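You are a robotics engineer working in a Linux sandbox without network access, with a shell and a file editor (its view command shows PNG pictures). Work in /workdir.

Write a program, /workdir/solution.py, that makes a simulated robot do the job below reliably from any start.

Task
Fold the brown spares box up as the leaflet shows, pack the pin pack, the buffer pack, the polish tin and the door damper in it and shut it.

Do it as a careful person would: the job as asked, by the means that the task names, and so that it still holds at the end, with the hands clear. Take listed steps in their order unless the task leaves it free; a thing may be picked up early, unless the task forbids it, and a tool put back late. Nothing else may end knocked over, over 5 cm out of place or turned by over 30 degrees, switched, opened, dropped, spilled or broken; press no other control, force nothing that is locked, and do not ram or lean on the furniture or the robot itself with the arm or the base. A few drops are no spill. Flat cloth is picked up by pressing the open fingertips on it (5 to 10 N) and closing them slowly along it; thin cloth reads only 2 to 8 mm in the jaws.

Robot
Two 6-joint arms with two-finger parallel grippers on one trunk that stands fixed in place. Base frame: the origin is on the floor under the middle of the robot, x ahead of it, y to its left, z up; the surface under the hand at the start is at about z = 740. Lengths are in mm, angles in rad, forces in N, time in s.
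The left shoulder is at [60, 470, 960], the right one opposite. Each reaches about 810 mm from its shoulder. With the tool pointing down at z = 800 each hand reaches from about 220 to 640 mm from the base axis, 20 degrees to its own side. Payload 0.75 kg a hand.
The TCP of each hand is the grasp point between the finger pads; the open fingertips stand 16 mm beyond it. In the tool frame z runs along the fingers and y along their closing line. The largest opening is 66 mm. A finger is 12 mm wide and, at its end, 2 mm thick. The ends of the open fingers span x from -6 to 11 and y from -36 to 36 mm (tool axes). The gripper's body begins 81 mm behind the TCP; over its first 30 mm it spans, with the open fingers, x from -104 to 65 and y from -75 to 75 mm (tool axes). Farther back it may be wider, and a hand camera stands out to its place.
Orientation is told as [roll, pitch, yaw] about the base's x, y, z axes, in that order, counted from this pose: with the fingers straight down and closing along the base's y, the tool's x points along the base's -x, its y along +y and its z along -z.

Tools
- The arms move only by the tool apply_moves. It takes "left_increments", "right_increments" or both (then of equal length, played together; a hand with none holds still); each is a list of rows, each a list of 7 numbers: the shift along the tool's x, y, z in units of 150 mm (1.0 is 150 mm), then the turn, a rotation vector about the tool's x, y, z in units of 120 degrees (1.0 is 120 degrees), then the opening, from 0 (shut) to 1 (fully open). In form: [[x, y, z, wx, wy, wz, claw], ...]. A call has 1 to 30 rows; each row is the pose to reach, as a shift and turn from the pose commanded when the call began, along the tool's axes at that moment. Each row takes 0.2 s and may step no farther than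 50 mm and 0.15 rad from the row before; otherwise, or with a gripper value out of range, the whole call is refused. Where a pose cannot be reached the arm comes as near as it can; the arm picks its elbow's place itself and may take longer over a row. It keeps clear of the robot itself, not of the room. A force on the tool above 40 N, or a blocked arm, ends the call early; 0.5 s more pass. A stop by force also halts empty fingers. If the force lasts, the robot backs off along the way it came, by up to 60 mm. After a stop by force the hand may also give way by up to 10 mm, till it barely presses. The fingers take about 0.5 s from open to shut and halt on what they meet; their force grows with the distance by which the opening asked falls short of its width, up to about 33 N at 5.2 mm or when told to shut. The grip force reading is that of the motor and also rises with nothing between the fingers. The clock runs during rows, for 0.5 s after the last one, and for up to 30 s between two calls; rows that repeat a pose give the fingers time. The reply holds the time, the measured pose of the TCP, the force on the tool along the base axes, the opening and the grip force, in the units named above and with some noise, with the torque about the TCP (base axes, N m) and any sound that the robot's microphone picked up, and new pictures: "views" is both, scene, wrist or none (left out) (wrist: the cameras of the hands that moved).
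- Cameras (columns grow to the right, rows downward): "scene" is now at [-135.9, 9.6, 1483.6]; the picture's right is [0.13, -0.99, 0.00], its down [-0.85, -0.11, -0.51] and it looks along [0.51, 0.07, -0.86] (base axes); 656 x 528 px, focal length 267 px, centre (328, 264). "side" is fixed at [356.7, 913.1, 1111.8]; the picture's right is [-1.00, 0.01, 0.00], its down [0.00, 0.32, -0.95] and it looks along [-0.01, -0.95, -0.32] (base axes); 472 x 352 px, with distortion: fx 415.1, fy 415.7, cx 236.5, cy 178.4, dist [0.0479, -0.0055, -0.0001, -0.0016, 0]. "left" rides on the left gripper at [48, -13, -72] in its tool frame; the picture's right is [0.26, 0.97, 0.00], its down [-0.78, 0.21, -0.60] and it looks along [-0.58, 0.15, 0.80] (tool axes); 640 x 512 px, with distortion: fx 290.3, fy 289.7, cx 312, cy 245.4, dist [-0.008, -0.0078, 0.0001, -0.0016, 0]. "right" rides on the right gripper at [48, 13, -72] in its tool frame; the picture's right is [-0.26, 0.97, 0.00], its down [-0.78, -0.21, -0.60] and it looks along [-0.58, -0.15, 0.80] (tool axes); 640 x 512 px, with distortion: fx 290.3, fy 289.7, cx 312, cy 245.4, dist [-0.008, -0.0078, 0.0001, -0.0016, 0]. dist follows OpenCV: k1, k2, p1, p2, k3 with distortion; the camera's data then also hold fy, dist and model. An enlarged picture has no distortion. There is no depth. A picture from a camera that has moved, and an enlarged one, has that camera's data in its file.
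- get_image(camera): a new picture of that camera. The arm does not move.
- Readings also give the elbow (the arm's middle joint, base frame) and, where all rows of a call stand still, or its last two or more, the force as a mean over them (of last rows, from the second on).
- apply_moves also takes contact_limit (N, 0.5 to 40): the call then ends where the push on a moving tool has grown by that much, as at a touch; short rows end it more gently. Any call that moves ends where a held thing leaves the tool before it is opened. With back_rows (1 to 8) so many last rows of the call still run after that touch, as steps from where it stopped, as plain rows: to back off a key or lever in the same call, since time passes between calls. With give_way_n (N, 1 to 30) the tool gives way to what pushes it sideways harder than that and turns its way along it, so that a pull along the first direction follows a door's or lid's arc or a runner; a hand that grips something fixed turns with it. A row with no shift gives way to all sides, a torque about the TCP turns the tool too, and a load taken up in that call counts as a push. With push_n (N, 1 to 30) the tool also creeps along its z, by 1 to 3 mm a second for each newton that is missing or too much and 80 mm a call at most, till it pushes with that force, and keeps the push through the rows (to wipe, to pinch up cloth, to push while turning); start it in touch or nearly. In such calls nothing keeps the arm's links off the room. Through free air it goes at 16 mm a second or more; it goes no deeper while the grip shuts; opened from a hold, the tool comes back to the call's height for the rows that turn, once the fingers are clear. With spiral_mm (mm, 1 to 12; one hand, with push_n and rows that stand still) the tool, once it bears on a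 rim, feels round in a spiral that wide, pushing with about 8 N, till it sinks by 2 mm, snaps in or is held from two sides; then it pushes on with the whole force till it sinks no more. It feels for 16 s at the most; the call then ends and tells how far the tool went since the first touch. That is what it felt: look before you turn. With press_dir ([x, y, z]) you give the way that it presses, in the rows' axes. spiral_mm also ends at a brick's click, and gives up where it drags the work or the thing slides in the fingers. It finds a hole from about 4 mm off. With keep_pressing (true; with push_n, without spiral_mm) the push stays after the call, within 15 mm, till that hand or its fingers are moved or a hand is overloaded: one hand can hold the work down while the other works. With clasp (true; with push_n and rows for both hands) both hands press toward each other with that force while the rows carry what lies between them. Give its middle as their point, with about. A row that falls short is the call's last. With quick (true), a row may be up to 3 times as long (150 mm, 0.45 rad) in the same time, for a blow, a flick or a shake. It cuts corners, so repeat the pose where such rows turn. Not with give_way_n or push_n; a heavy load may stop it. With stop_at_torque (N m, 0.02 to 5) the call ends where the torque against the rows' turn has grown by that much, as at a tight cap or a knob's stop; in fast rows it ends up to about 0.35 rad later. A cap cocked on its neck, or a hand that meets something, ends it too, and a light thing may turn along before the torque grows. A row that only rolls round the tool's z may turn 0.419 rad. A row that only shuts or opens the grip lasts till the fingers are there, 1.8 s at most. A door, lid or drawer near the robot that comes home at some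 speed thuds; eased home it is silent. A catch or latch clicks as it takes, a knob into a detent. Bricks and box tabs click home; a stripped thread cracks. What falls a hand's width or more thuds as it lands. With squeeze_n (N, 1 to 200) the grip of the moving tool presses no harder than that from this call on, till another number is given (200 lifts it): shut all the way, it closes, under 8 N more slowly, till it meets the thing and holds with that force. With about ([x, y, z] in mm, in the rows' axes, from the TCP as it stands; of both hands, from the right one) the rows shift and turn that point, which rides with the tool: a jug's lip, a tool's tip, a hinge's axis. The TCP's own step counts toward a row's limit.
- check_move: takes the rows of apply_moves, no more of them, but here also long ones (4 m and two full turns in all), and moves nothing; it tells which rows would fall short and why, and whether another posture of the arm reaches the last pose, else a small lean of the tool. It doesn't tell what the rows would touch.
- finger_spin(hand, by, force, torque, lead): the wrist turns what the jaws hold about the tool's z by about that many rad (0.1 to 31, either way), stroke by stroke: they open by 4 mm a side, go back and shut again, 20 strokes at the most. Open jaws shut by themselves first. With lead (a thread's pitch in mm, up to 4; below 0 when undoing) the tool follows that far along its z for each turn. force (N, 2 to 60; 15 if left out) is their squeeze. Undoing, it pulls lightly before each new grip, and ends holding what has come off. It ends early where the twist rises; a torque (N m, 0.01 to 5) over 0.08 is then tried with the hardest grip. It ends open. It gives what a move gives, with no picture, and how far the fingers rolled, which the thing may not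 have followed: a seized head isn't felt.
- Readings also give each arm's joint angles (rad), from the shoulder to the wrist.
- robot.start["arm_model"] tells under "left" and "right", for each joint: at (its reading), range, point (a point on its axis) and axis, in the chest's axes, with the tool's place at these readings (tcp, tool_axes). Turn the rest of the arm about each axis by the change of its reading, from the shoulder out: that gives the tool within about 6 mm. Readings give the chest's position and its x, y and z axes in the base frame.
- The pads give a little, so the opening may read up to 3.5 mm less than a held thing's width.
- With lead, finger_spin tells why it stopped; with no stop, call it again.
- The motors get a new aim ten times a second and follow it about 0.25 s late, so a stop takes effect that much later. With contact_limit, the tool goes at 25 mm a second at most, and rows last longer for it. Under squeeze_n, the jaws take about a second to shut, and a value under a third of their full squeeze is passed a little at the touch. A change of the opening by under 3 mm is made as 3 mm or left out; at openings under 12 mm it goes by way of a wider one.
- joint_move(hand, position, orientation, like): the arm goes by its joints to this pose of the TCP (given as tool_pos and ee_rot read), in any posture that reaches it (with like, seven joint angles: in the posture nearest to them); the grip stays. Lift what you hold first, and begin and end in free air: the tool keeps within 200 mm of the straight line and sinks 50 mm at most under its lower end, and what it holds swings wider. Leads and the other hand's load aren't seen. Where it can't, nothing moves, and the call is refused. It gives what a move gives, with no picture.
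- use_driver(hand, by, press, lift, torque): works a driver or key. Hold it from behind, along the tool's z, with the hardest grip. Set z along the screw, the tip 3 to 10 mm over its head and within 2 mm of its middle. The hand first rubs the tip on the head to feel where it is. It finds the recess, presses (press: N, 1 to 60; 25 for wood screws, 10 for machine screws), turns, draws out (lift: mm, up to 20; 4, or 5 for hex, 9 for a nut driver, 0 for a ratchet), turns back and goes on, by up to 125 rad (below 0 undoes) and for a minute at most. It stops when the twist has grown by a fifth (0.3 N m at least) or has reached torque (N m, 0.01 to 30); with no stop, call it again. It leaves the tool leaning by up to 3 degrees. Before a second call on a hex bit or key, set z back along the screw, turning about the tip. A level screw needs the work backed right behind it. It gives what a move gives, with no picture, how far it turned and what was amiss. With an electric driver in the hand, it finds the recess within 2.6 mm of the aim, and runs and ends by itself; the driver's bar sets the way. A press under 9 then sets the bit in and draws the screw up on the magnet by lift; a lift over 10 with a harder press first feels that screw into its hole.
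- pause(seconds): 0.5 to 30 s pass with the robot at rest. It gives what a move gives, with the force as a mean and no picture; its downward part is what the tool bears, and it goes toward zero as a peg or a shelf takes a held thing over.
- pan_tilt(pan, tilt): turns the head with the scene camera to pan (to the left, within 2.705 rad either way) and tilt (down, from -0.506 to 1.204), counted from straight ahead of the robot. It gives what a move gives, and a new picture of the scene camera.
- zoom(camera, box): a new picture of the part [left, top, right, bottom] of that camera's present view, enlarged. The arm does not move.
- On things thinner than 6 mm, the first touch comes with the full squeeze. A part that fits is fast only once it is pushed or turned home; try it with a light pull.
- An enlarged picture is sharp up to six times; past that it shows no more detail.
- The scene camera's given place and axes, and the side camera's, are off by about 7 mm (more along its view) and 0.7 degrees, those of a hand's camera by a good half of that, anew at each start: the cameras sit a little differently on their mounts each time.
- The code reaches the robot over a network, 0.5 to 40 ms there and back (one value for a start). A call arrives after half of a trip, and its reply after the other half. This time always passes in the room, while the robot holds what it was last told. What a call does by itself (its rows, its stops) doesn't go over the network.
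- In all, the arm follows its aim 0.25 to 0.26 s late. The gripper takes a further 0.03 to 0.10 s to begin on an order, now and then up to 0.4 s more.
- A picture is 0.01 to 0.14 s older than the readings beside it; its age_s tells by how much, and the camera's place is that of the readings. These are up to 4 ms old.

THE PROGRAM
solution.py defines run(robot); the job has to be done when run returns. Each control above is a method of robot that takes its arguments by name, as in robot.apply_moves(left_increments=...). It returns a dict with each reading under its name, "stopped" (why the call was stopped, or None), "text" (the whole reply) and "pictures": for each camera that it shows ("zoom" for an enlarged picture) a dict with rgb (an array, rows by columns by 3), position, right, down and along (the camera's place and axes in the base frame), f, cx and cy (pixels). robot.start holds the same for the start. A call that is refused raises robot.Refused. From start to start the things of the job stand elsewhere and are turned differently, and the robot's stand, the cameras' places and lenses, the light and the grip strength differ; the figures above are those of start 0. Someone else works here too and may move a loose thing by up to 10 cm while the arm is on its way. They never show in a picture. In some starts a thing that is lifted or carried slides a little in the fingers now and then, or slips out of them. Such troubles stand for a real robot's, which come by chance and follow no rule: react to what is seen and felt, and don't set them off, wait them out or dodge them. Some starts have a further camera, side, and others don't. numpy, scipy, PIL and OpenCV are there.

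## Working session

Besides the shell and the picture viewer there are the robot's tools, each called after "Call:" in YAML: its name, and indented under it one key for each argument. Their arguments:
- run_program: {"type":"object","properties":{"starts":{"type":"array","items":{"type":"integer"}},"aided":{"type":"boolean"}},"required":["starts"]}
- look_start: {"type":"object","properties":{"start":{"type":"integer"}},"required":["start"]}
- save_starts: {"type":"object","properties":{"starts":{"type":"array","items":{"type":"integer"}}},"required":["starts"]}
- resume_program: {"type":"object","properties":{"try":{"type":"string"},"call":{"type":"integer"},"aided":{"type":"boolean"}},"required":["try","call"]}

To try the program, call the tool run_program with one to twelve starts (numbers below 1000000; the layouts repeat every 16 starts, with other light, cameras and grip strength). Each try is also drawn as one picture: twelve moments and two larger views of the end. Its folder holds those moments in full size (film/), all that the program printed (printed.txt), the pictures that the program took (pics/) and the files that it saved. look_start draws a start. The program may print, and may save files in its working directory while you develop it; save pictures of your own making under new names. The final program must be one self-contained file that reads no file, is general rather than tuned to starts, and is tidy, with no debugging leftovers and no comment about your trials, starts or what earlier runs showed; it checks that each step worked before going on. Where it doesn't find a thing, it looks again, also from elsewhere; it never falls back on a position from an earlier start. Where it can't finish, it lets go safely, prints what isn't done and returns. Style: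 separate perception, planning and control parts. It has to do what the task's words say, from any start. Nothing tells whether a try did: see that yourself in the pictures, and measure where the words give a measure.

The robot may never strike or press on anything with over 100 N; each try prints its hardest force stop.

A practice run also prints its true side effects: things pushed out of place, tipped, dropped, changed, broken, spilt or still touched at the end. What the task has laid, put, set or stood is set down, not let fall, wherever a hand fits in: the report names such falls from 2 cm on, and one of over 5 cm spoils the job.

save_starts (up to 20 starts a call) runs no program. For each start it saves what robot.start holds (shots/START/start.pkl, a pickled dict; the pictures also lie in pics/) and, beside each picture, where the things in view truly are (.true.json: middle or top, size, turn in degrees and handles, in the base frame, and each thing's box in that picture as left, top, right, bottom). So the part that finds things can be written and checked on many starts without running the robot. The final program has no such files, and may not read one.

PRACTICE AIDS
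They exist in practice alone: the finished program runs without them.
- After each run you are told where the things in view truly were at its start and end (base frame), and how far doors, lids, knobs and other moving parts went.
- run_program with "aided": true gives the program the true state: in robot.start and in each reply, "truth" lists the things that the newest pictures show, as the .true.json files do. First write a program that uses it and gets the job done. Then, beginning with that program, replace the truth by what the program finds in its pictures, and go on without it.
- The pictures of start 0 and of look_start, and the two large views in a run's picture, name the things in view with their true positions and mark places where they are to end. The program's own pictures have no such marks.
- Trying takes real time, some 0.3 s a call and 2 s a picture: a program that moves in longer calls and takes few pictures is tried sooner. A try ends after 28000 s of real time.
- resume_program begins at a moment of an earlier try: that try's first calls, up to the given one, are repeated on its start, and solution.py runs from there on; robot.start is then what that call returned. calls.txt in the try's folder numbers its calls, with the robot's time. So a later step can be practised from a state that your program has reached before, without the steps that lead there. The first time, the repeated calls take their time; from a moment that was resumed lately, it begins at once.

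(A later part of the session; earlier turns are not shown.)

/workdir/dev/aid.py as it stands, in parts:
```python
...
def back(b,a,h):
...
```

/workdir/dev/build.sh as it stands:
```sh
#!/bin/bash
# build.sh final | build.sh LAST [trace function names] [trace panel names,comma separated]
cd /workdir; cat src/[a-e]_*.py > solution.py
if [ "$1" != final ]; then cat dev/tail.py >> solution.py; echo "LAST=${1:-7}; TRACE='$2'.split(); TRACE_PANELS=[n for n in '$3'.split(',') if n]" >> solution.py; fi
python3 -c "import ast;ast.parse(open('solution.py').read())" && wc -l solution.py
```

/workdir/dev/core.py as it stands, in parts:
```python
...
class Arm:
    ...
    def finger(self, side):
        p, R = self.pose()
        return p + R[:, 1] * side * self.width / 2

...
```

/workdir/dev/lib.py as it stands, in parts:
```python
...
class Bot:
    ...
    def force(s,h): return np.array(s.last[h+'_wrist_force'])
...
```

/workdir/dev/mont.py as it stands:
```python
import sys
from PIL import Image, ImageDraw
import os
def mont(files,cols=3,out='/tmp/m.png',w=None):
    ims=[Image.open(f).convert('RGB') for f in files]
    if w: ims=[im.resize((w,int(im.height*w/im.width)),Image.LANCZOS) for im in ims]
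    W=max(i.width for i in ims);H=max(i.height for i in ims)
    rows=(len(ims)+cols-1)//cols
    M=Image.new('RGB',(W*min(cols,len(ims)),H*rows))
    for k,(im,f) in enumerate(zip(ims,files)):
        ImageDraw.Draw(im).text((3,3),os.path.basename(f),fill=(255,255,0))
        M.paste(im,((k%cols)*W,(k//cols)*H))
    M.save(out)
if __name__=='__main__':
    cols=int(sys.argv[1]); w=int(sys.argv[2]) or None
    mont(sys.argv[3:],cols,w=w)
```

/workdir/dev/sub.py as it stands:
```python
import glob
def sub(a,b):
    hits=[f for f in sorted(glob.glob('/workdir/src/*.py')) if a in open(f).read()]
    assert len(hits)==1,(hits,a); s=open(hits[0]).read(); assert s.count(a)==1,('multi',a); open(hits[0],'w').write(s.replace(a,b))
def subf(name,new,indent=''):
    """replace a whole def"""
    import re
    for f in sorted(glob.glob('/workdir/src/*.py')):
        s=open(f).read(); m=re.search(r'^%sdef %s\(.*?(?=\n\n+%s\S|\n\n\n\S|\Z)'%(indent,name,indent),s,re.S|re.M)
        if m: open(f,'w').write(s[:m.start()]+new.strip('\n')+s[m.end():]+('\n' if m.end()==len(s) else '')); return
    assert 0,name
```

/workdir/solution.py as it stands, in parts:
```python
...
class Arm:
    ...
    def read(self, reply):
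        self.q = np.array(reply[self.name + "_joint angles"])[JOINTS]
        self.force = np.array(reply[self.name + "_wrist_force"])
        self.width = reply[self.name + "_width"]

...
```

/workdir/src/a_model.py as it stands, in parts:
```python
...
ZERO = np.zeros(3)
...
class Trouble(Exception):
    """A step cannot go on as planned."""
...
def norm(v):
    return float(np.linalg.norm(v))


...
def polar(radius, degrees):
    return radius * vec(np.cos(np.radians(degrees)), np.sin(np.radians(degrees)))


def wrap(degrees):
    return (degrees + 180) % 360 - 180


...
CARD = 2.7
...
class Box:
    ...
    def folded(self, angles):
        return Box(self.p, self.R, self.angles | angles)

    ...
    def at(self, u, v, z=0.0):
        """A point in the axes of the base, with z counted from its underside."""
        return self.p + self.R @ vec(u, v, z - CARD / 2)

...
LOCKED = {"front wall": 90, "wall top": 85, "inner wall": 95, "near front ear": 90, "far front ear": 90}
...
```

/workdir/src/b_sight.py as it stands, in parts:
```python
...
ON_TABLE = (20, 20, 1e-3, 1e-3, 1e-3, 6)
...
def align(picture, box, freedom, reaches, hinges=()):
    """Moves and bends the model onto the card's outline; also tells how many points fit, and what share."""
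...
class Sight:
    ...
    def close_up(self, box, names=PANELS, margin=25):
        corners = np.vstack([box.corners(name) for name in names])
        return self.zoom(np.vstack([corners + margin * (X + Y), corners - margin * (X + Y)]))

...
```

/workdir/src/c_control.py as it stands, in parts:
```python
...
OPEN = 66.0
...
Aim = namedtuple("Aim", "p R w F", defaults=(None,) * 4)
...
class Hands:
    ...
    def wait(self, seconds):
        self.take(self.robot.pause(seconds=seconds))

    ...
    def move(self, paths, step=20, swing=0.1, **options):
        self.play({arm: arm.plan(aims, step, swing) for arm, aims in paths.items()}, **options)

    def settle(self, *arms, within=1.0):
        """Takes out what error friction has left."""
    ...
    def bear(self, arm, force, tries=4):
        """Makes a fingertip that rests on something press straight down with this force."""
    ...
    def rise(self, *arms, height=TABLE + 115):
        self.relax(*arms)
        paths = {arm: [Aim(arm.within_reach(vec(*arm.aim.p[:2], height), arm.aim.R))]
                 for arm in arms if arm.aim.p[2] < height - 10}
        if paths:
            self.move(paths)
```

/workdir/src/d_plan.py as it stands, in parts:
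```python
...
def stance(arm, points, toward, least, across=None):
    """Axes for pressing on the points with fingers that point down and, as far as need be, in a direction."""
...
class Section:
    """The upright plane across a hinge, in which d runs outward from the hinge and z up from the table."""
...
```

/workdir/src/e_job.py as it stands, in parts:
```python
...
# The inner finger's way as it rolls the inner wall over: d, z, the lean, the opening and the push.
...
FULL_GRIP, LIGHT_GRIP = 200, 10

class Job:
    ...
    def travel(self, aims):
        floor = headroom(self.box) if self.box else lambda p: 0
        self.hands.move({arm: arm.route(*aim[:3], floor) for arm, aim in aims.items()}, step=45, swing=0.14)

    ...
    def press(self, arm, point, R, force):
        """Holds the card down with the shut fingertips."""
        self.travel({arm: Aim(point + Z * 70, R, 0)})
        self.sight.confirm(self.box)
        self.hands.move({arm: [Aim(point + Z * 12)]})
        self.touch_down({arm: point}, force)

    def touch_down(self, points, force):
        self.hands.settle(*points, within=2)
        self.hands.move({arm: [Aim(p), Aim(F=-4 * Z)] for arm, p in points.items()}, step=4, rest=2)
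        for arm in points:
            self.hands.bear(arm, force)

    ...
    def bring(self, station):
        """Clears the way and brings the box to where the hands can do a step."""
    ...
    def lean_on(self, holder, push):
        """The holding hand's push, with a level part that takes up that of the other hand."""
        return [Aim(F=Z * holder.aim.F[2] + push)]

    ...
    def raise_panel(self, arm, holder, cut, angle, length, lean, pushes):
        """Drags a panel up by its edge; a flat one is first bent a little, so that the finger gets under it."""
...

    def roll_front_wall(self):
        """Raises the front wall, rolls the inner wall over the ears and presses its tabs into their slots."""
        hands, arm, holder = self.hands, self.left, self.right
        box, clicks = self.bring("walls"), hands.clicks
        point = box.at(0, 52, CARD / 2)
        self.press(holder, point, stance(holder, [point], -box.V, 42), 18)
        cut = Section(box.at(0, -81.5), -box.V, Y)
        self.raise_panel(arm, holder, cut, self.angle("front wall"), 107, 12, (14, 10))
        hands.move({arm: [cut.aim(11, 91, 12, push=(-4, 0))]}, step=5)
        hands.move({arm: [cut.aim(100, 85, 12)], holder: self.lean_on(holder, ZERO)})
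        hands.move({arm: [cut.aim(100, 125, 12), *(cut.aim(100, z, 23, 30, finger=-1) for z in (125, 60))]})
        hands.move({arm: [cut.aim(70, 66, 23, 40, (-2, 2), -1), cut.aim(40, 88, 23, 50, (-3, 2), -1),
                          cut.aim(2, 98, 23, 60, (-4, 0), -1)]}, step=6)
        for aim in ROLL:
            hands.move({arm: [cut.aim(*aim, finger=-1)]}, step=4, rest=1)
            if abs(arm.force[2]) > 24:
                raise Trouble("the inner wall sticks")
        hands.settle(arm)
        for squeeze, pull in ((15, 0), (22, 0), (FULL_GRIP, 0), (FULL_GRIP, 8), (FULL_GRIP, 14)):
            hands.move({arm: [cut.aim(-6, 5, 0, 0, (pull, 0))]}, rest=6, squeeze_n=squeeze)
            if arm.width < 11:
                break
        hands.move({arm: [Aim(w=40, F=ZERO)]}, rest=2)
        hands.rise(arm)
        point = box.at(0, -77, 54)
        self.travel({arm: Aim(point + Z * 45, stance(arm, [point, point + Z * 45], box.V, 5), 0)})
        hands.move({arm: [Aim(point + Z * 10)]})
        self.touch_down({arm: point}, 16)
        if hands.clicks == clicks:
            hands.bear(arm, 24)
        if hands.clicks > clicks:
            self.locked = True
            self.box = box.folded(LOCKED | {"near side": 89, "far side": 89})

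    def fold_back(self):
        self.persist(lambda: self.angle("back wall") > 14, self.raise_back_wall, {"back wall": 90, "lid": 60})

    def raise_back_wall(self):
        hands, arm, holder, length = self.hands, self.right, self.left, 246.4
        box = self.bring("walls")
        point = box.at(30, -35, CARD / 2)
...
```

```bash
cd /workdir
PYTHONPATH=dev python3 - <<'EOF'
from sub import *
import re
s=open('src/e_job.py').read()
s=re.sub(r'ROLL = \(.*?\n(?=FULL_GRIP)','''ROLL = ((-16, 95, 23, 60, (-5, -2)), (-29, 85, 23, 60, (-4, -4)), (-25, 72, 20, 60, (-2, -7)),
        (-20, 62, 16, 60, (0, -10)), (-19, 53, 14, 60, (0, -13)), (-20, 45, 12, 60, (2, -12)),
        (-23, 34, 8, 52, (4, -8)), (-26, 22, 3, 42, (4, -5)), (-26, 12, 0, 34, (0, 0)), (-26, 5, 0, 34, (0, 0)))
''',s,flags=re.S)
open('src/e_job.py','w').write(s)
EOF
cat > dev/one.sh <<'EOF'
#!/bin/bash
# like build.sh, but no retries
/workdir/dev/build.sh "$@"; sed -i 's/changed=None, tries=[0-9])/changed=None, tries=1)/' /workdir/solution.py
EOF
chmod +x dev/one.sh; dev/one.sh 3 "roll_front_wall" "front wall,wall top,inner wall,near side,far side,near front ear,far front ear"
```

```text
1796 solution.py
```

Call:
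resume_program:
  try: "046_start0"
  call: 289
  aided: true

```text
start 0: the program ran to its end; ended at 572 s after 77 calls; force stops 0; side effects: spares box front is still touched; spares box inner is still touched; picture: runs/049_start0/film.png
truly, at the start (base frame, mm): brown spares box middle [424.0, -42.0, 741.0], turned -151.0 degrees; pin pack middle [620.0, 323.0, 750.0], turned -163.0 degrees; brown spares box inside top [425.0, -44.0, 743.0], turned -151.0 degrees; buffer pack middle [471.0, 300.0, 749.0], turned -161.0 degrees; polish tin middle [359.0, 349.0, 749.0], turned -180.0 degrees; door damper middle [298.0, 216.0, 748.0], turned -108.0 degrees; brown spares box right front ear middle [265.0, -7.0, 741.0], turned to -0.0 degrees (shut 90.0, open 0.0); brown spares box front wall middle [373.0, 52.0, 741.0], turned to -0.0 degrees (shut 90.0, open 0.0); brown spares box wall top middle [359.0, 77.0, 741.0], turned to -0.0 degrees (shut 90.0, open 0.0); brown spares box right side middle [317.0, -101.0, 741.0], turned to 0.0 degrees (shut 90.0, open 0.0); brown spares box inner wall middle [345.0, 102.0, 741.0], turned to -0.0 degrees (shut 90.0, open 0.0); brown spares box right back ear middle [368.0, -195.0, 741.0], turned to 0.0 degrees (shut 90.0, open 0.0); brown spares box left front ear middle [480.0, 111.0, 741.0], turned to -0.0 degrees (shut 90.0, open 0.0); brown spares box back wall middle [476.0, -136.0, 741.0], turned to -0.0 degrees (shut 90.0, open 0.0); brown spares box left side middle [531.0, 16.0, 741.0], turned to 0.0 degrees (shut 90.0, open 0.0); brown spares box left back ear middle [582.0, -77.0, 741.0], turned to 0.0 degrees (shut 90.0, open 0.0)
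truly, at the end (base frame, mm): brown spares box middle [331.0, 413.0, 978.0], turned -178.0 degrees; pin pack middle [620.0, 323.0, 750.0], turned -163.0 degrees; brown spares box inside top [332.0, 411.0, 979.0], turned -178.0 degrees; buffer pack middle [471.0, 300.0, 749.0], turned -161.0 degrees; polish tin middle [359.0, 349.0, 749.0], turned -180.0 degrees; door damper middle [298.0, 216.0, 748.0], turned -108.0 degrees; brown spares box inner wall middle [335.0, 467.0, 1029.0], turned to 97.6 degrees (shut 90.0, open 0.0); brown spares box front wall middle [333.0, 490.0, 1019.0], turned to 85.7 degrees (shut 90.0, open 0.0); brown spares box wall top middle [336.0, 484.0, 1047.0], turned to 38.6 degrees (shut 90.0, open 0.0); brown spares box right front ear middle [265.0, 483.0, 1026.0], turned to 89.2 degrees (shut 90.0, open 0.0); brown spares box left front ear middle [401.0, 487.0, 1013.0], turned to 89.2 degrees (shut 90.0, open 0.0); brown spares box right side middle [237.0, 405.0, 1013.0], turned to 87.6 degrees (shut 90.0, open 0.0); brown spares box left side middle [431.0, 411.0, 994.0], turned to 87.6 degrees (shut 90.0, open 0.0); brown spares box left back ear middle [404.0, 335.0, 983.0], turned to 94.9 degrees (shut 90.0, open 0.0); brown spares box right back ear middle [266.0, 329.0, 996.0], turned to 89.8 degrees (shut 90.0, open 0.0); brown spares box back wall middle [333.0, 307.0, 959.0], turned to 2.2 degrees (shut 90.0, open 0.0)
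truly, parts that move: brown spares box right front ear turns from 90 (shut) to 0 (open) degrees: -0 at the start, -4.7 to 149.9 on the way, 89.2 at the end; brown spares box front wall turns from 90 (shut) to 0 (open) degrees: -0 at the start, -0 to 90.9 on the way, 85.7 at the end; brown spares box wall top turns from 90 (shut) to 0 (open) degrees: -0 at the start, -0.1 to 64.9 on the way, 38.6 at the end; brown spares box right side turns from 90 (shut) to 0 (open) degrees: 0 at the start, 0 to 136.9 on the way, 87.6 at the end; brown spares box inner wall turns from 90 (shut) to 0 (open) degrees: -0 at the start, -1.6 to 117.8 on the way, 97.6 at the end; brown spares box right back ear turns from 90 (shut) to 0 (open) degrees: 0 at the start, -4.7 to 155 on the way, 89.8 at the end; brown spares box left front ear turns from 90 (shut) to 0 (open) degrees: -0 at the start, -21.3 to 143.8 on the way, 89.2 at the end; brown spares box back wall turns from 90 (shut) to 0 (open) degrees: -0 at the start, -0.3 to 7.5 on the way, 2.2 at the end
 ffe 84 | l(0 -147 92) F(-3 4 0) w66 r(-2 48 6) F(2 1 20) w0 | 396 -66 -179
      #316 roll_fron:1513 FW 32 top 14 IW 1 ns 80 fs 84 nfe 88 ffe 84 | l(0 -195 55) F(0 0 1) w30 | 396 -66 -179
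      #318 roll_fron:1514 FW 83 top 20 IW 5 ns 80 fs 84 nfe 88 ffe 88 | l(2 -108 86) F(2 -5 0) w60 | 396 -66 -179
      #320 roll_fron:1517 FW 91 top 24 IW 7 ns 80 fs 84 nfe 93 ffe 92 | l(2 -90 82) F(2 -6 1) w60 | 396 -66 -179
      #322 roll_fron:1517 FW 91 top 38 IW 12 ns 80 fs 84 nfe 96 ffe 95 | l(2 -79 73) F(0 -4 5) w60 | 396 -66 -179
      #324 roll_fron:1517 FW 91 top 47 IW 20 ns 81 fs 84 nfe 97 ffe 95 | l(4 -81 59) F(1 -1 8) w61 | 396 -66 -179
      #326 roll_fron:1517 FW 83 top 65 IW 32 ns 84 fs 84 nfe 88 ffe 88 | l(3 -87 49) F(0 1 8) w61 | 396 -66 -179
      #328 roll_fron:1517 FW 88 top 47 IW 90 ns 86 fs 86 nfe 89 ffe 89 | l(4 -91 30) F(-2 3 4) w61 | 396 -65 -179
      #330 roll_fron:1517 FW 88 top 56 IW 98 ns 86 fs 86 nfe 89 ffe 89 | l(4 -95 24) F(2 0 6) w61 | 396 -65 -179
      #332 roll_fron:1517 FW 89 top 58 IW 102 ns 87 fs 87 nfe 90 ffe 90 | l(3 -90 16) F(3 -2 4) w52 | 396 -65 -179
      #334 roll_fron:1517 FW 89 top 57 IW 103 ns 87 fs 87 nfe 90 ffe 90 | l(1 -83 9) F(5 -3 2) w42 | 396 -65 -179
      #336 roll_fron:1517 FW 88 top 54 IW 95 ns 87 fs 87 nfe 89 ffe 89 | l(0 -71 12) F(3 -5 1) w34 | 396 -65 -179
      #338 roll_fron:1517 FW 88 top 52 IW 94 ns 87 fs 87 nfe 89 ffe 89 | l(0 -70 5) F(4 -5 4) w34 | 396 -65 -179
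      #344 roll_fron:1522 FW 88 top 43 IW 106 ns 87 fs 87 nfe 89 ffe 89 | l(2 -73 3) F(-2 6 0) w31 | 395 -63 -179
      #346 roll_fron:1522 FW 88 top 41 IW 108 ns 87 fs 87 nfe 89 ffe 89 | l(2 -74 3) F(1 0 3) w30 | 395 -63 -179
      #348 roll_fron:1522 FW 88 top 40 IW 110 ns 87 fs 87 nfe 90 ffe 90 | l(1 -74 4) F(3 -6 2) w29 | 395 -63 -179
      #350 roll_fron:1522 FW 89 top 40 IW 112 ns 87 fs 87 nfe 90 ffe 90 | l(2 -74 4) F(2 7 8) w28 | 395 -63 -179
      #352 roll_fron:1522 FW 90 top 41 IW 118 ns 87 fs 87 nfe 90 ffe 90 | l(1 -77 3) F(6 4 5) w24 | 396 -63 -179
      #354 roll_fron:1525 FW 88 top 42 IW 109 ns 87 fs 87 nfe 89 ffe 90 | l(0 -79 4) F(1 -3 5) w39 | 396 -63 -179
   #355 stopped in row 7 (left hand): the arm was blocked (hand on something outside); the commanded pose is now the measured one
   #355 TROUBLE stopped in row 7 (left hand): the arm was blocked (hand on something outside); the commanded pose is now the m @ roll_front_wall:1526 rise:865
   #365 TROUBLE the box is not to be seen @ follow:583
FAILED 3 the box is not to be seen
```

```bash
cd /workdir; ls runs/049_start0/pics | grep png | tr '\n' ' '; cd runs/049_start0/pics; python3 /workdir/dev/mont.py 3 520 $(ls *zoom*.png | tail -22 | sed -n '3p;5p;6p;7p;11p;17p')
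```

```text
333_zoom.png 335_zoom.png 357_zoom.png 359_zoom.png 361_zoom.png 363_zoom.png 365_zoom.png 367_zoom.png 369_zoom.png 371_zoom.png 373_zoom.png 375_zoom.png 377_zoom.png 379_zoom.png 381_zoom.png 383_zoom.png 390_zoom.png 392_zoom.png 394_zoom.png 396_zoom.png 398_zoom.png 400_zoom.png 406_zoom.png 407_zoom.png 408_zoom.png 409_zoom.png 410_zoom.png 411_zoom.png 
```

View /tmp/m.png

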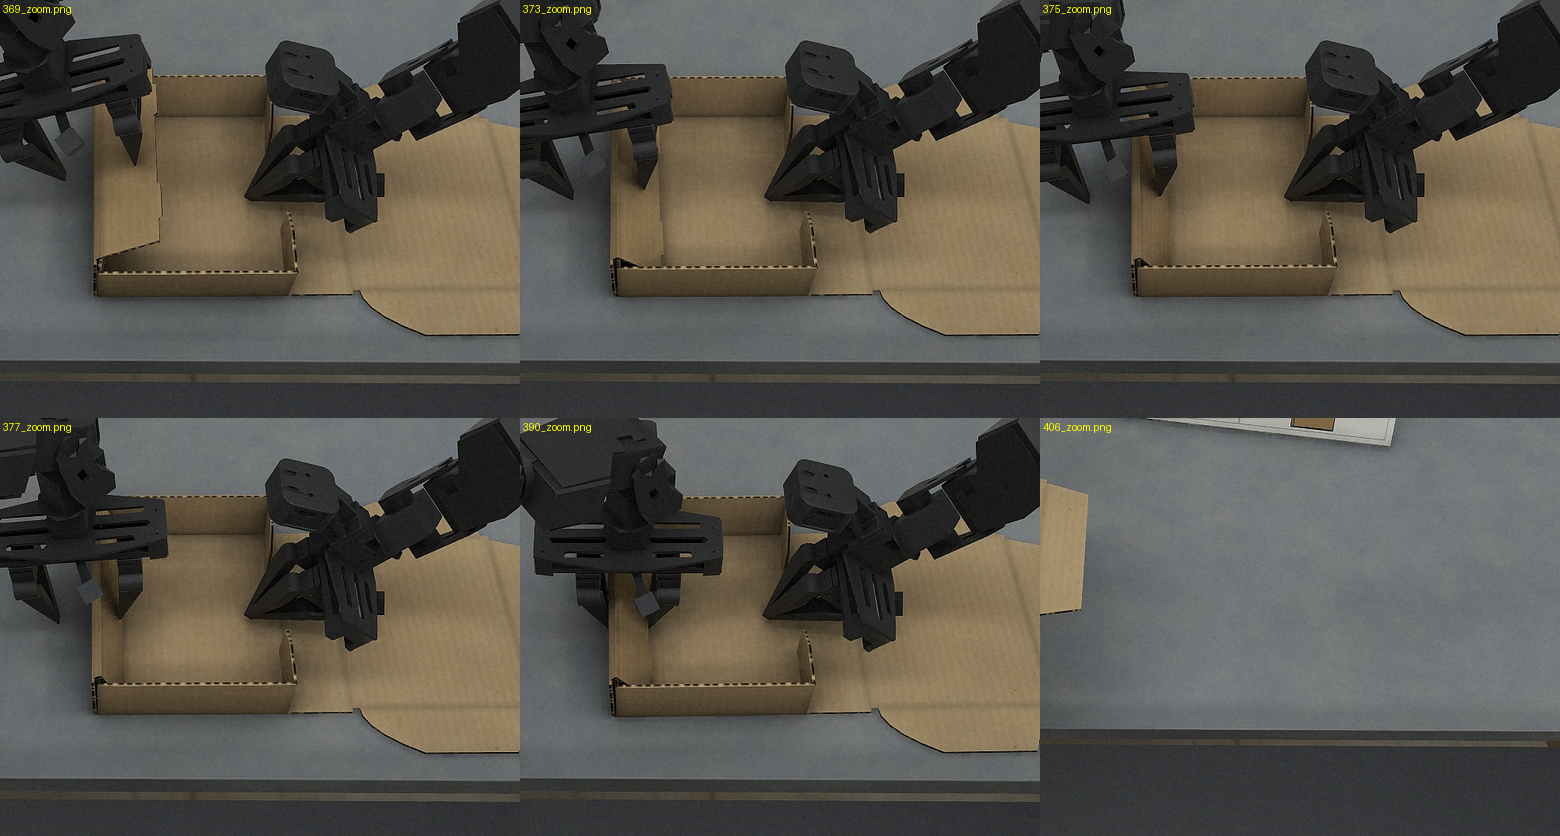

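```bash
cd /workdir
PYTHONPATH=dev python3 - <<'EOF'
from sub import *
import re
s=open('src/e_job.py').read()
s=re.sub(r'ROLL = \(.*?\n(?=FULL_GRIP)','''BREAK = ((-16, 95, 23, 60, (-5, -2)), (-29, 85, 23, 60, (-4, -4)), (-25, 74, 20, 60, (-2, -7)),
         (-19, 65, 16, 60, (0, -9)), (-7, 59, 16, 60, (2, -11)), (7, 52, 16, 60, (2, -12)), (16, 45, 16, 60, (2, -12)))
ROLL = ((7, 50, 16, 60, (-2, -8)), (-7, 54, 16, 60, (-3, -8)), (-22, 55, 14, 60, (-3, -7)),
        (-26, 45, 12, 60, (0, -8)), (-26, 34, 8, 52, (3, -7)), (-25, 22, 3, 42, (4, -5)),
        (-24, 12, 0, 34, (4, -3)), (-24, 5, 0, 34, (4, 0)))
''',s,flags=re.S)
open('src/e_job.py','w').write(s)
sub('''        for aim in ROLL:
''','''        for aim in BREAK:
            hands.move({arm: [cut.aim(*aim, finger=-1)]}, step=4)
        hands.wait(5)
        for aim in ROLL:
''')
sub('''        hands.move({arm: [Aim(w=40, F=ZERO)]}, rest=2)
''','''        hands.move({arm: [cut.aim(5, 8, 0)]}, step=8, rest=2)
''')
EOF
dev/one.sh 3 "roll_front_wall" "front wall,wall top,inner wall,near side,far side,near front ear,far front ear"
```

```text
1801 solution.py
```

Call:
resume_program:
  try: "046_start0"
  call: 289
  aided: true

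```text
start 0: the program ran to its end; ended at 569 s after 72 calls; force stops 0; side effects: spares box front is still touched; spares box inner is still touched; picture: runs/050_start0/film.png
truly, at the start (base frame, mm): brown spares box middle [424.0, -42.0, 741.0], turned -151.0 degrees; pin pack middle [620.0, 323.0, 750.0], turned -163.0 degrees; brown spares box inside top [425.0, -44.0, 743.0], turned -151.0 degrees; buffer pack middle [471.0, 300.0, 749.0], turned -161.0 degrees; polish tin middle [359.0, 349.0, 749.0], turned -180.0 degrees; door damper middle [298.0, 216.0, 748.0], turned -108.0 degrees; brown spares box right front ear middle [265.0, -7.0, 741.0], turned to -0.0 degrees (shut 90.0, open 0.0); brown spares box front wall middle [373.0, 52.0, 741.0], turned to -0.0 degrees (shut 90.0, open 0.0); brown spares box wall top middle [359.0, 77.0, 741.0], turned to -0.0 degrees (shut 90.0, open 0.0); brown spares box right side middle [317.0, -101.0, 741.0], turned to 0.0 degrees (shut 90.0, open 0.0); brown spares box inner wall middle [345.0, 102.0, 741.0], turned to -0.0 degrees (shut 90.0, open 0.0); brown spares box right back ear middle [368.0, -195.0, 741.0], turned to 0.0 degrees (shut 90.0, open 0.0); brown spares box left front ear middle [480.0, 111.0, 741.0], turned to -0.0 degrees (shut 90.0, open 0.0); brown spares box back wall middle [476.0, -136.0, 741.0], turned to -0.0 degrees (shut 90.0, open 0.0); brown spares box left side middle [531.0, 16.0, 741.0], turned to 0.0 degrees (shut 90.0, open 0.0); brown spares box left back ear middle [582.0, -77.0, 741.0], turned to 0.0 degrees (shut 90.0, open 0.0)
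truly, at the end (base frame, mm): brown spares box middle [332.0, 426.0, 941.0], turned -180.0 degrees; pin pack middle [620.0, 323.0, 750.0], turned -163.0 degrees; brown spares box inside top [332.0, 423.0, 941.0], turned -180.0 degrees; buffer pack middle [471.0, 300.0, 749.0], turned -161.0 degrees; polish tin middle [359.0, 349.0, 749.0], turned -180.0 degrees; door damper middle [299.0, 219.0, 748.0], turned -108.0 degrees; brown spares box inner wall middle [332.0, 472.0, 1022.0], turned to 14.8 degrees (shut 90.0, open 0.0); brown spares box front wall middle [332.0, 489.0, 1021.0], turned to 41.5 degrees (shut 90.0, open 0.0); brown spares box wall top middle [332.0, 489.0, 1044.0], turned to 134.3 degrees (shut 90.0, open 0.0); brown spares box right front ear middle [245.0, 447.0, 1002.0], turned to 138.4 degrees (shut 90.0, open 0.0); brown spares box left front ear middle [419.0, 447.0, 1000.0], turned to 141.1 degrees (shut 90.0, open 0.0); brown spares box right side middle [227.0, 409.0, 959.0], turned to 70.0 degrees (shut 90.0, open 0.0); brown spares box left side middle [436.0, 410.0, 960.0], turned to 73.2 degrees (shut 90.0, open 0.0); brown spares box left back ear middle [409.0, 348.0, 915.0], turned to 94.6 degrees (shut 90.0, open 0.0); brown spares box right back ear middle [254.0, 345.0, 914.0], turned to 89.6 degrees (shut 90.0, open 0.0); brown spares box back wall middle [333.0, 345.0, 871.0], turned to 3.2 degrees (shut 90.0, open 0.0)
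truly, parts that move: brown spares box right front ear turns from 90 (shut) to 0 (open) degrees: -0 at the start, -0 to 164.5 on the way, 138.4 at the end; brown spares box front wall turns from 90 (shut) to 0 (open) degrees: -0 at the start, -0 to 91.4 on the way, 41.5 at the end; brown spares box wall top turns from 90 (shut) to 0 (open) degrees: -0 at the start, -0.1 to 144.8 on the way, 134.3 at the end; brown spares box right side turns from 90 (shut) to 0 (open) degrees: 0 at the start, 0 to 90.8 on the way, 70 at the end; brown spares box inner wall turns from 90 (shut) to 0 (open) degrees: -0 at the start, -1.6 to 22.4 on the way, 14.8 at the end; brown spares box right back ear turns from 90 (shut) to 0 (open) degrees: 0 at the start, 0 to 90.2 on the way, 89.6 at the end; brown spares box left front ear turns from 90 (shut) to 0 (open) degrees: -0 at the start, -0 to 165.4 on the way, 141.1 at the end; brown spares box back wall turns from 90 (shut) to 0 (open) degrees: -0 at the start, -0.1 to 3.7 on the way, 3.2 at the end
STEP 3 roll the front wall in call 289 t 475
      #316 roll_fron:1513 FW 73 top 24 IW 9 ns 80 fs 84 nfe 88 ffe 87 | l(1 -58 101) F(2 -6 1) w66 | 396 -65 -179
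      #318 roll_fron:1514 FW 34 top 12 IW 1 ns 80 fs 84 nfe 88 ffe 84 | l(0 -147 91) F(-3 3 0) w66 r(-2 48 7) F(1 1 17) w0 | 396 -65 -179
      #320 roll_fron:1515 FW 34 top 12 IW 1 ns 80 fs 84 nfe 88 ffe 84 | l(0 -195 54) F(-1 1 1) w30 | 396 -65 -179
      #322 roll_fron:1516 FW 84 top 18 IW 5 ns 80 fs 84 nfe 88 ffe 89 | l(2 -108 87) F(3 -5 0) w60 | 396 -65 -179
      #324 roll_fron:1519 FW 91 top 23 IW 8 ns 80 fs 84 nfe 93 ffe 93 | l(1 -91 83) F(3 -6 0) w60 | 396 -65 -179
      #326 roll_fron:1519 FW 91 top 38 IW 13 ns 80 fs 83 nfe 97 ffe 101 | l(1 -78 72) F(2 -5 3) w60 | 396 -65 -179
      #328 roll_fron:1519 FW 91 top 46 IW 17 ns 80 fs 83 nfe 98 ffe 97 | l(2 -81 63) F(2 -2 7) w61 | 396 -65 -179
      #330 roll_fron:1519 FW 80 top 69 IW 22 ns 84 fs 84 nfe 88 ffe 88 | l(2 -87 53) F(2 0 9) w61 | 396 -65 -179
      #332 roll_fron:1519 FW 67 top 80 IW 22 ns 86 fs 86 nfe 87 ffe 87 | l(2 -99 51) F(-2 8 8) w61 | 396 -65 -179
      #334 roll_fron:1519 FW 52 top 90 IW 21 ns 88 fs 88 nfe 86 ffe 86 | l(2 -112 48) F(-1 7 10) w61 | 396 -65 -179
      #336 roll_fron:1519 FW 38 top 99 IW 19 ns 89 fs 89 nfe 85 ffe 85 | l(2 -123 43) F(0 3 13) w61 | 396 -65 -179
      #339 roll_fron:1522 FW 35 top 108 IW 14 ns 91 fs 91 nfe 119 ffe 120 | l(2 -122 41) F(10 -17 18) w59 | 396 -66 -179
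      #341 roll_fron:1522 FW 58 top 103 IW 13 ns 87 fs 88 nfe 164 ffe 165 | l(1 -104 44) F(4 -8 12) w60 | 396 -66 -180
      #343 roll_fron:1522 FW 67 top 108 IW 15 ns 73 fs 76 nfe 154 ffe 157 | l(4 -91 37) F(2 -4 2) w60 | 396 -66 -180
      #345 roll_fron:1522 FW 73 top 120 IW 15 ns 72 fs 76 nfe 161 ffe 162 | l(4 -89 27) F(3 -4 5) w60 | 396 -66 -180
      #347 roll_fron:1522 FW 68 top 135 IW 16 ns 72 fs 76 nfe 160 ffe 161 | l(2 -88 18) F(3 -5 4) w52 | 396 -66 -180
      #349 roll_fron:1522 FW 60 top 142 IW 16 ns 72 fs 76 nfe 156 ffe 157 | l(0 -85 10) F(5 -5 2) w42 | 396 -66 -180
   #350 stopped in row 4 (left hand): the held thing left the tool; the commanded pose is now the measured one
   #350 TROUBLE stopped in row 4 (left hand): the held thing left the tool; the commanded pose is now the measured one @ roll_front_wall:1522
   #360 TROUBLE the box is not to be seen @ follow:583
FAILED 3 the box is not to be seen
```

```bash
cd /workdir
PYTHONPATH=dev python3 - <<'EOF'
from sub import *
import re
s=open('src/e_job.py').read()
s=re.sub(r'# The inner finger.s way.*?\n(?=FULL_GRIP)','''# The inner finger's way while it breaks the crease on top of the front wall, and while it rolls the inner wall in:
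# d, z, the lean, the opening and the push.
BREAK = ((70, 66, 23, 40, (-2, 2)), (40, 88, 23, 50, (-3, 2)), (2, 98, 23, 60, (-4, 0)), (-16, 95, 23, 60, (-5, -2)),
         (-29, 85, 23, 60, (-4, -4)), (-25, 74, 26, 58, (-2, -7)), (-19, 65, 30, 56, (0, -9)),
         (-7, 59, 33, 54, (2, -11)), (7, 52, 36, 52, (2, -12)))
ROLL = ((-30, 63, 32, 40, (-3, -4)), (-29, 53, 24, 37, (-1, -7)), (-28, 38, 14, 34, (2, -8)),
        (-26, 21, 5, 32, (4, -6)), (-24, 12, 0, 32, (4, -3)), (-24, 5, 0, 32, (4, 0)))
''',s,flags=re.S)
open('src/e_job.py','w').write(s)
subf('roll_front_wall','''
    def roll_front_wall(self):
        box, holder = self.bring("walls"), self.right
        point, clicks = box.at(0, 52, CARD / 2), self.hands.clicks
        self.press(holder, point, stance(holder, [point], -box.V, 42), 18)
        cut = Section(box.at(0, -81.5), -box.V, Y)
        self.raise_front_wall(cut)
        try:
            self.roll_inner_wall(cut)
        finally:
            self.hands.move({self.left: [Aim(w=OPEN, F=ZERO)]}, rest=2)
        self.hands.rise(self.left)
        self.seat_tabs(clicks)

    def raise_front_wall(self, cut):
        """Raises the wall and creases its top while it leans back, where the ears do not prop the inner wall."""
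        hands, arm, holder = self.hands, self.left, self.right
        self.raise_panel(arm, holder, cut, self.angle("front wall"), 107, 12, (14, 10))
        hands.move({arm: [cut.aim(11, 91, 12, push=(-4, 0))]}, step=5)
        hands.move({arm: [cut.aim(100, 85, 12)], holder: self.lean_on(holder, ZERO)})
        hands.move({arm: [cut.aim(100, 125, 12), *(cut.aim(100, z, 23, 30, finger=-1) for z in (125, 60))]})
        hands.move({arm: [cut.aim(*aim, finger=-1) for aim in BREAK[:3]]}, step=6)
        hands.move({arm: [cut.aim(*aim, finger=-1) for aim in BREAK[3:]]}, step=4)
        hands.wait(5)
        for angle, push in ((52, (0, -6)), (62, (-2, -4)), (72, (-3, -2)), (81, (-4, -1)), (86, (-5, 0))):
            hands.move({arm: [cut.aim(*polar(43, angle) + 1, 38, 42, push)]}, step=4)

    def roll_inner_wall(self, cut):
        """Rolls the inner wall over the ears and pinches it to the front wall."""
        hands, arm = self.hands, self.left
        for aim in ROLL:
            hands.move({arm: [cut.aim(*aim, finger=-1)]}, step=4, rest=1)
            if abs(arm.force[2]) > 24:
                raise Trouble("the inner wall sticks")
        hands.settle(arm)
        for squeeze, pull in ((15, 0), (22, 0), (FULL_GRIP, 0), (FULL_GRIP, 8), (FULL_GRIP, 14)):
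            hands.move({arm: [cut.aim(-6, 5, 0, 0, (pull, 0))]}, rest=6, squeeze_n=squeeze)
            if arm.width < 11:
                return
        raise Trouble("the inner wall does not close")

    def seat_tabs(self, clicks):
        """Presses on the front wall until its tabs click into their slots."""
        hands, arm, box = self.hands, self.left, self.box
        point = box.at(0, -77, 54)
        self.travel({arm: Aim(point + Z * 45, stance(arm, [point, point + Z * 45], box.V, 5), 0)})
        hands.move({arm: [Aim(point + Z * 10)]})
        self.touch_down({arm: point}, 16)
        if hands.clicks == clicks:
            hands.bear(arm, 24)
        if hands.clicks > clicks:
            self.locked = True
            self.box = box.folded(LOCKED | {"near side": 89, "far side": 89})
''','    ')
EOF
dev/one.sh 3 "raise_front_wall roll_inner_wall roll_front_wall" "front wall,wall top,inner wall,near side,far side,near front ear,far front ear"
```

```text
1818 solution.py
```

Call:
resume_program:
  try: "046_start0"
  call: 289
  aided: true

```text
start 0: the program ran to its end; ended at 585 s after 77 calls; force stops 0; side effects: none; picture: runs/051_start0/film.png
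truly, at the start (base frame, mm): brown spares box middle [424.0, -42.0, 741.0], turned -151.0 degrees; pin pack middle [620.0, 323.0, 750.0], turned -163.0 degrees; brown spares box inside top [425.0, -44.0, 743.0], turned -151.0 degrees; buffer pack middle [471.0, 300.0, 749.0], turned -161.0 degrees; polish tin middle [359.0, 349.0, 749.0], turned -180.0 degrees; door damper middle [298.0, 216.0, 748.0], turned -108.0 degrees; brown spares box right front ear middle [265.0, -7.0, 741.0], turned to -0.0 degrees (shut 90.0, open 0.0); brown spares box front wall middle [373.0, 52.0, 741.0], turned to -0.0 degrees (shut 90.0, open 0.0); brown spares box wall top middle [359.0, 77.0, 741.0], turned to -0.0 degrees (shut 90.0, open 0.0); brown spares box right side middle [317.0, -101.0, 741.0], turned to 0.0 degrees (shut 90.0, open 0.0); brown spares box inner wall middle [345.0, 102.0, 741.0], turned to -0.0 degrees (shut 90.0, open 0.0); brown spares box right back ear middle [368.0, -195.0, 741.0], turned to 0.0 degrees (shut 90.0, open 0.0); brown spares box left front ear middle [480.0, 111.0, 741.0], turned to -0.0 degrees (shut 90.0, open 0.0); brown spares box back wall middle [476.0, -136.0, 741.0], turned to -0.0 degrees (shut 90.0, open 0.0); brown spares box left side middle [531.0, 16.0, 741.0], turned to 0.0 degrees (shut 90.0, open 0.0); brown spares box left back ear middle [582.0, -77.0, 741.0], turned to 0.0 degrees (shut 90.0, open 0.0)
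truly, at the end (base frame, mm): brown spares box middle [398.0, -66.0, 741.0], turned -179.0 degrees; pin pack middle [620.0, 323.0, 750.0], turned -163.0 degrees; brown spares box inside top [398.0, -67.0, 743.0], turned -179.0 degrees; buffer pack middle [471.0, 300.0, 749.0], turned -161.0 degrees; polish tin middle [359.0, 349.0, 749.0], turned -180.0 degrees; door damper middle [298.0, 216.0, 748.0], turned -108.0 degrees; brown spares box lid flap middle [401.0, -373.0, 742.0], turned to 0.0 degrees (shut 90.0, open 0.0); brown spares box right lid wing middle [288.0, -279.0, 742.0], turned to 0.1 degrees (shut 90.0, open 0.0); brown spares box lid middle [400.0, -275.0, 741.0], turned to -0.0 degrees (shut 90.0, open 0.0); brown spares box left lid wing middle [511.0, -277.0, 742.0], turned to 0.1 degrees (shut 90.0, open 0.0); brown spares box right back ear middle [330.0, -145.0, 768.0], turned to 90.2 degrees (shut 90.0, open 0.0); brown spares box back wall middle [399.0, -173.0, 741.0], turned to 0.0 degrees (shut 90.0, open 0.0); brown spares box left back ear middle [467.0, -141.0, 768.0], turned to 95.4 degrees (shut 90.0, open 0.0)
truly, parts that move: brown spares box right front ear turns from 90 (shut) to 0 (open) degrees: -0 at the start, -0 to 108.4 on the way, 89.6 at the end; brown spares box front wall turns from 90 (shut) to 0 (open) degrees: -0 at the start, -0 to 90.7 on the way, 89.7 at the end; brown spares box wall top turns from 90 (shut) to 0 (open) degrees: -0 at the start, -0.1 to 98 on the way, 69.8 at the end; brown spares box right side turns from 90 (shut) to 0 (open) degrees: 0 at the start, 0 to 91.6 on the way, 88.3 at the end; brown spares box inner wall turns from 90 (shut) to 0 (open) degrees: -0 at the start, -1.6 to 109.2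 on the way, 108 at the end; brown spares box right back ear turns from 90 (shut) to 0 (open) degrees: 0 at the start, 0 to 90.2 on the way, 90.2 at the end; brown spares box left front ear turns from 90 (shut) to 0 (open) degrees: -0 at the start, -0 to 102 on the way, 89.6 at the end; brown spares box back wall turns from 90 (shut) to 0 (open) degrees: -0 at the start, -0.1 to 0.1 on the way, 0 at the end
STEP 3 roll the front wall in call 289 t 475
      #313 raise_fro:1523 FW 73 top 24 IW 9 ns 80 fs 84 nfe 88 ffe 87 | l(0 -57 102) F(3 -8 1) w66 | 396 -66 -179
      #315 raise_fro:1524 FW 34 top 12 IW 1 ns 80 fs 84 nfe 88 ffe 84 | l(0 -147 92) F(-3 4 -1) w66 r(-2 48 6) F(1 0 18) w0 | 396 -66 -179
      #317 raise_fro:1525 FW 34 top 12 IW 1 ns 80 fs 84 nfe 88 ffe 84 | l(-1 -195 54) F(0 1 1) w30 | 396 -66 -179
      #319 raise_fro:1526 FW 85 top 18 IW 5 ns 80 fs 84 nfe 88 ffe 89 | l(2 -108 87) F(3 -5 0) w60 | 396 -66 -179
      #321 raise_fro:1527 FW 58 top 89 IW 17 ns 87 fs 87 nfe 86 ffe 86 | l(1 -107 40) F(-1 4 11) w53 | 396 -66 -179
      #324 raise_fro:1530 FW 66 top 95 IW 13 ns 88 fs 89 nfe 108 ffe 102 | l(2 -95 41) F(2 -4 6) w41 | 396 -66 -179
      #326 raise_fro:1530 FW 74 top 85 IW 12 ns 84 fs 87 nfe 103 ffe 88 | l(1 -88 45) F(2 -4 4) w41 | 396 -66 -179
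      #328 raise_fro:1530 FW 80 top 76 IW 10 ns 82 fs 86 nfe 97 ffe 88 | l(3 -80 50) F(2 -3 0) w41 | 396 -66 -179
      #330 raise_fro:1530 FW 87 top 66 IW 9 ns 82 fs 86 nfe 100 ffe 90 | l(4 -72 53) F(4 -7 0) w42 | 396 -66 -179
      #332 raise_fro:1530 FW 91 top 63 IW 9 ns 82 fs 86 nfe 103 ffe 94 | l(3 -70 53) F(4 -9 0) w42 | 396 -66 -179
      #334 roll_inne:1536 FW 91 top 69 IW 12 ns 84 fs 87 nfe 105 ffe 94 | l(2 -68 50) F(4 -8 8) w41 | 396 -66 -179
      #336 roll_inne:1536 FW 91 top 89 IW 15 ns 92 fs 89 nfe 103 ffe 94 | l(2 -70 40) F(2 -5 8) w37 | 397 -66 -179
      #338 roll_inne:1536 FW 91 top 86 IW 24 ns 92 fs 89 nfe 102 ffe 95 | l(2 -69 42) F(10 -11 21) w34 | 397 -66 -179
      #340 roll_inne:1536 FW 90 top 98 IW 59 ns 90 fs 90 nfe 92 ffe 92 | l(1 -76 13) F(3 -2 4) w33 | 397 -66 -179
      #342 roll_inne:1536 FW 90 top 98 IW 59 ns 90 fs 90 nfe 91 ffe 91 | l(1 -75 10) F(5 -3 5) w33 | 397 -66 -179
      #344 roll_inne:1536 FW 90 top 97 IW 59 ns 90 fs 90 nfe 90 ffe 90 | l(0 -73 5) F(2 -2 2) w33 | 397 -66 -179
      #346 roll_inne:1541 FW 89 top 90 IW 72 ns 90 fs 90 nfe 90 ffe 90 | l(0 -74 5) F(-2 6 0) w24 | 397 -66 -179
      #348 roll_inne:1541 FW 89 top 80 IW 87 ns 90 fs 90 nfe 90 ffe 90 | l(0 -76 5) F(2 -2 8) w20 | 397 -66 -179
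      #350 roll_inne:1541 FW 90 top 71 IW 109 ns 88 fs 88 nfe 90 ffe 90 | l(-1 -81 5) F(4 -11 7) w8 | 397 -66 -179
      #352 roll_fron:1515 FW 90 top 70 IW 109 ns 88 fs 88 nfe 90 ffe 90 | l(0 -73 3) F(-1 1 2) w66 | 397 -66 -179
   #365 see (398,-66,180) err(0,0,-1) top 9 ns 86 nfe 87 nbe 90 fs 90 ffe 84 fbe 96
FAILED 3 it did not work
```

```bash
cd /workdir
PYTHONPATH=dev python3 - <<'EOF'
from sub import *
import re
s=open('src/e_job.py').read()
s=re.sub(r'ROLL = \(.*?\n(?=FULL_GRIP)','''ROLL = ((-24, 68, 32, 44, (1, -3)), (-25, 58, 24, 44, (1, -6)), (-26, 47, 16, 42, (1, -8)),
        (-26, 34, 10, 38, (3, -7)), (-25, 20, 4, 34, (4, -5)), (-24, 12, 0, 32, (4, -3)), (-24, 6, 0, 32, (4, 0)))
''',s,flags=re.S)
open('src/e_job.py','w').write(s)
subf('confirm','''
    def confirm(self, box, hinges=(), within=8):
        """Makes sure that the box has not been moved while the hands were on their way; tells its exact place."""
        seen, fitting, share = align(self.close_up(box), box, ON_TABLE, (12, 8, 5, 3), hinges)
        if share < 0.4 or (fitting > 40 and norm(seen.p - box.p) + 2 * abs(wrap(seen.yaw - box.yaw)) > within):
            raise Trouble("the box has moved")
        return seen if fitting > 40 else box
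''','    ')
subf('roll_front_wall','''
    def roll_front_wall(self):
        box, holder = self.bring("walls"), self.right
        point, clicks = box.at(0, 52, CARD / 2), self.hands.clicks
        self.press(holder, point, stance(holder, [point], -box.V, 42), 18)
        self.raise_front_wall(Section(box.at(0, -81.5), -box.V, Y))
        self.box = self.sight.confirm(box.folded({"front wall": 35, "wall top": 12}), ["front wall"], 25)
        cut = Section(self.box.at(0, -81.5), -self.box.V, Y)
        try:
            self.crease_wall_top(cut)
            self.roll_inner_wall(cut)
        finally:
            self.hands.move({self.left: [Aim(w=OPEN, F=ZERO)]}, rest=2)
        self.hands.rise(self.left)
        self.seat_tabs(clicks)
''','    ')
subf('raise_front_wall','''
    def raise_front_wall(self, cut):
        hands, arm, holder = self.hands, self.left, self.right
        self.raise_panel(arm, holder, cut, self.angle("front wall"), 107, 12, (14, 10))
        hands.move({arm: [cut.aim(11, 91, 12, push=(-4, 0))]}, step=5)
        hands.move({arm: [cut.aim(100, 85, 12)], holder: self.lean_on(holder, ZERO)})
        hands.move({arm: [cut.aim(100, 125, 12), *(cut.aim(100, z, 23, 30, finger=-1) for z in (125, 60))]})

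    def crease_wall_top(self, cut):
        """Creases the top while the wall leans back, where the ears do not prop the inner wall, and sets it upright."""
        hands, arm = self.hands, self.left
        hands.move({arm: [cut.aim(*aim, finger=-1) for aim in BREAK[:3]]}, step=6)
        hands.move({arm: [cut.aim(*aim, finger=-1) for aim in BREAK[3:]]}, step=4)
        hands.wait(5)
        hands.move({arm: [cut.aim(7, 66, 38, 50, (0, -3), -1)]}, step=4, rest=1)
        for angle, push in ((54, (0, -2)), (64, (-2, -2)), (74, (-3, -1)), (84, (-4, 0))):
            hands.move({arm: [cut.aim(*polar(43, angle) + 1, 38, 42, push)]}, step=4)
''','    ')
sub('''            if arm.width < 11:
                return
        raise Trouble("the inner wall does not close")
''','''            if arm.width < 11:
                hands.move({arm: [cut.aim(-3, 5, 0, 0, (0, -8))]}, rest=8, squeeze_n=8)
                return
        raise Trouble("the inner wall does not close")
''')
sub('cut.aim(-6, 5, 0, 0, (pull, 0))','cut.aim(-4, 6, 0, 0, (pull, 0))')
EOF
dev/one.sh 3 "crease_wall_top roll_inner_wall roll_front_wall touch_down" "front wall,wall top,inner wall,near side,far side,near front ear,far front ear"
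```

```text
1826 solution.py
```

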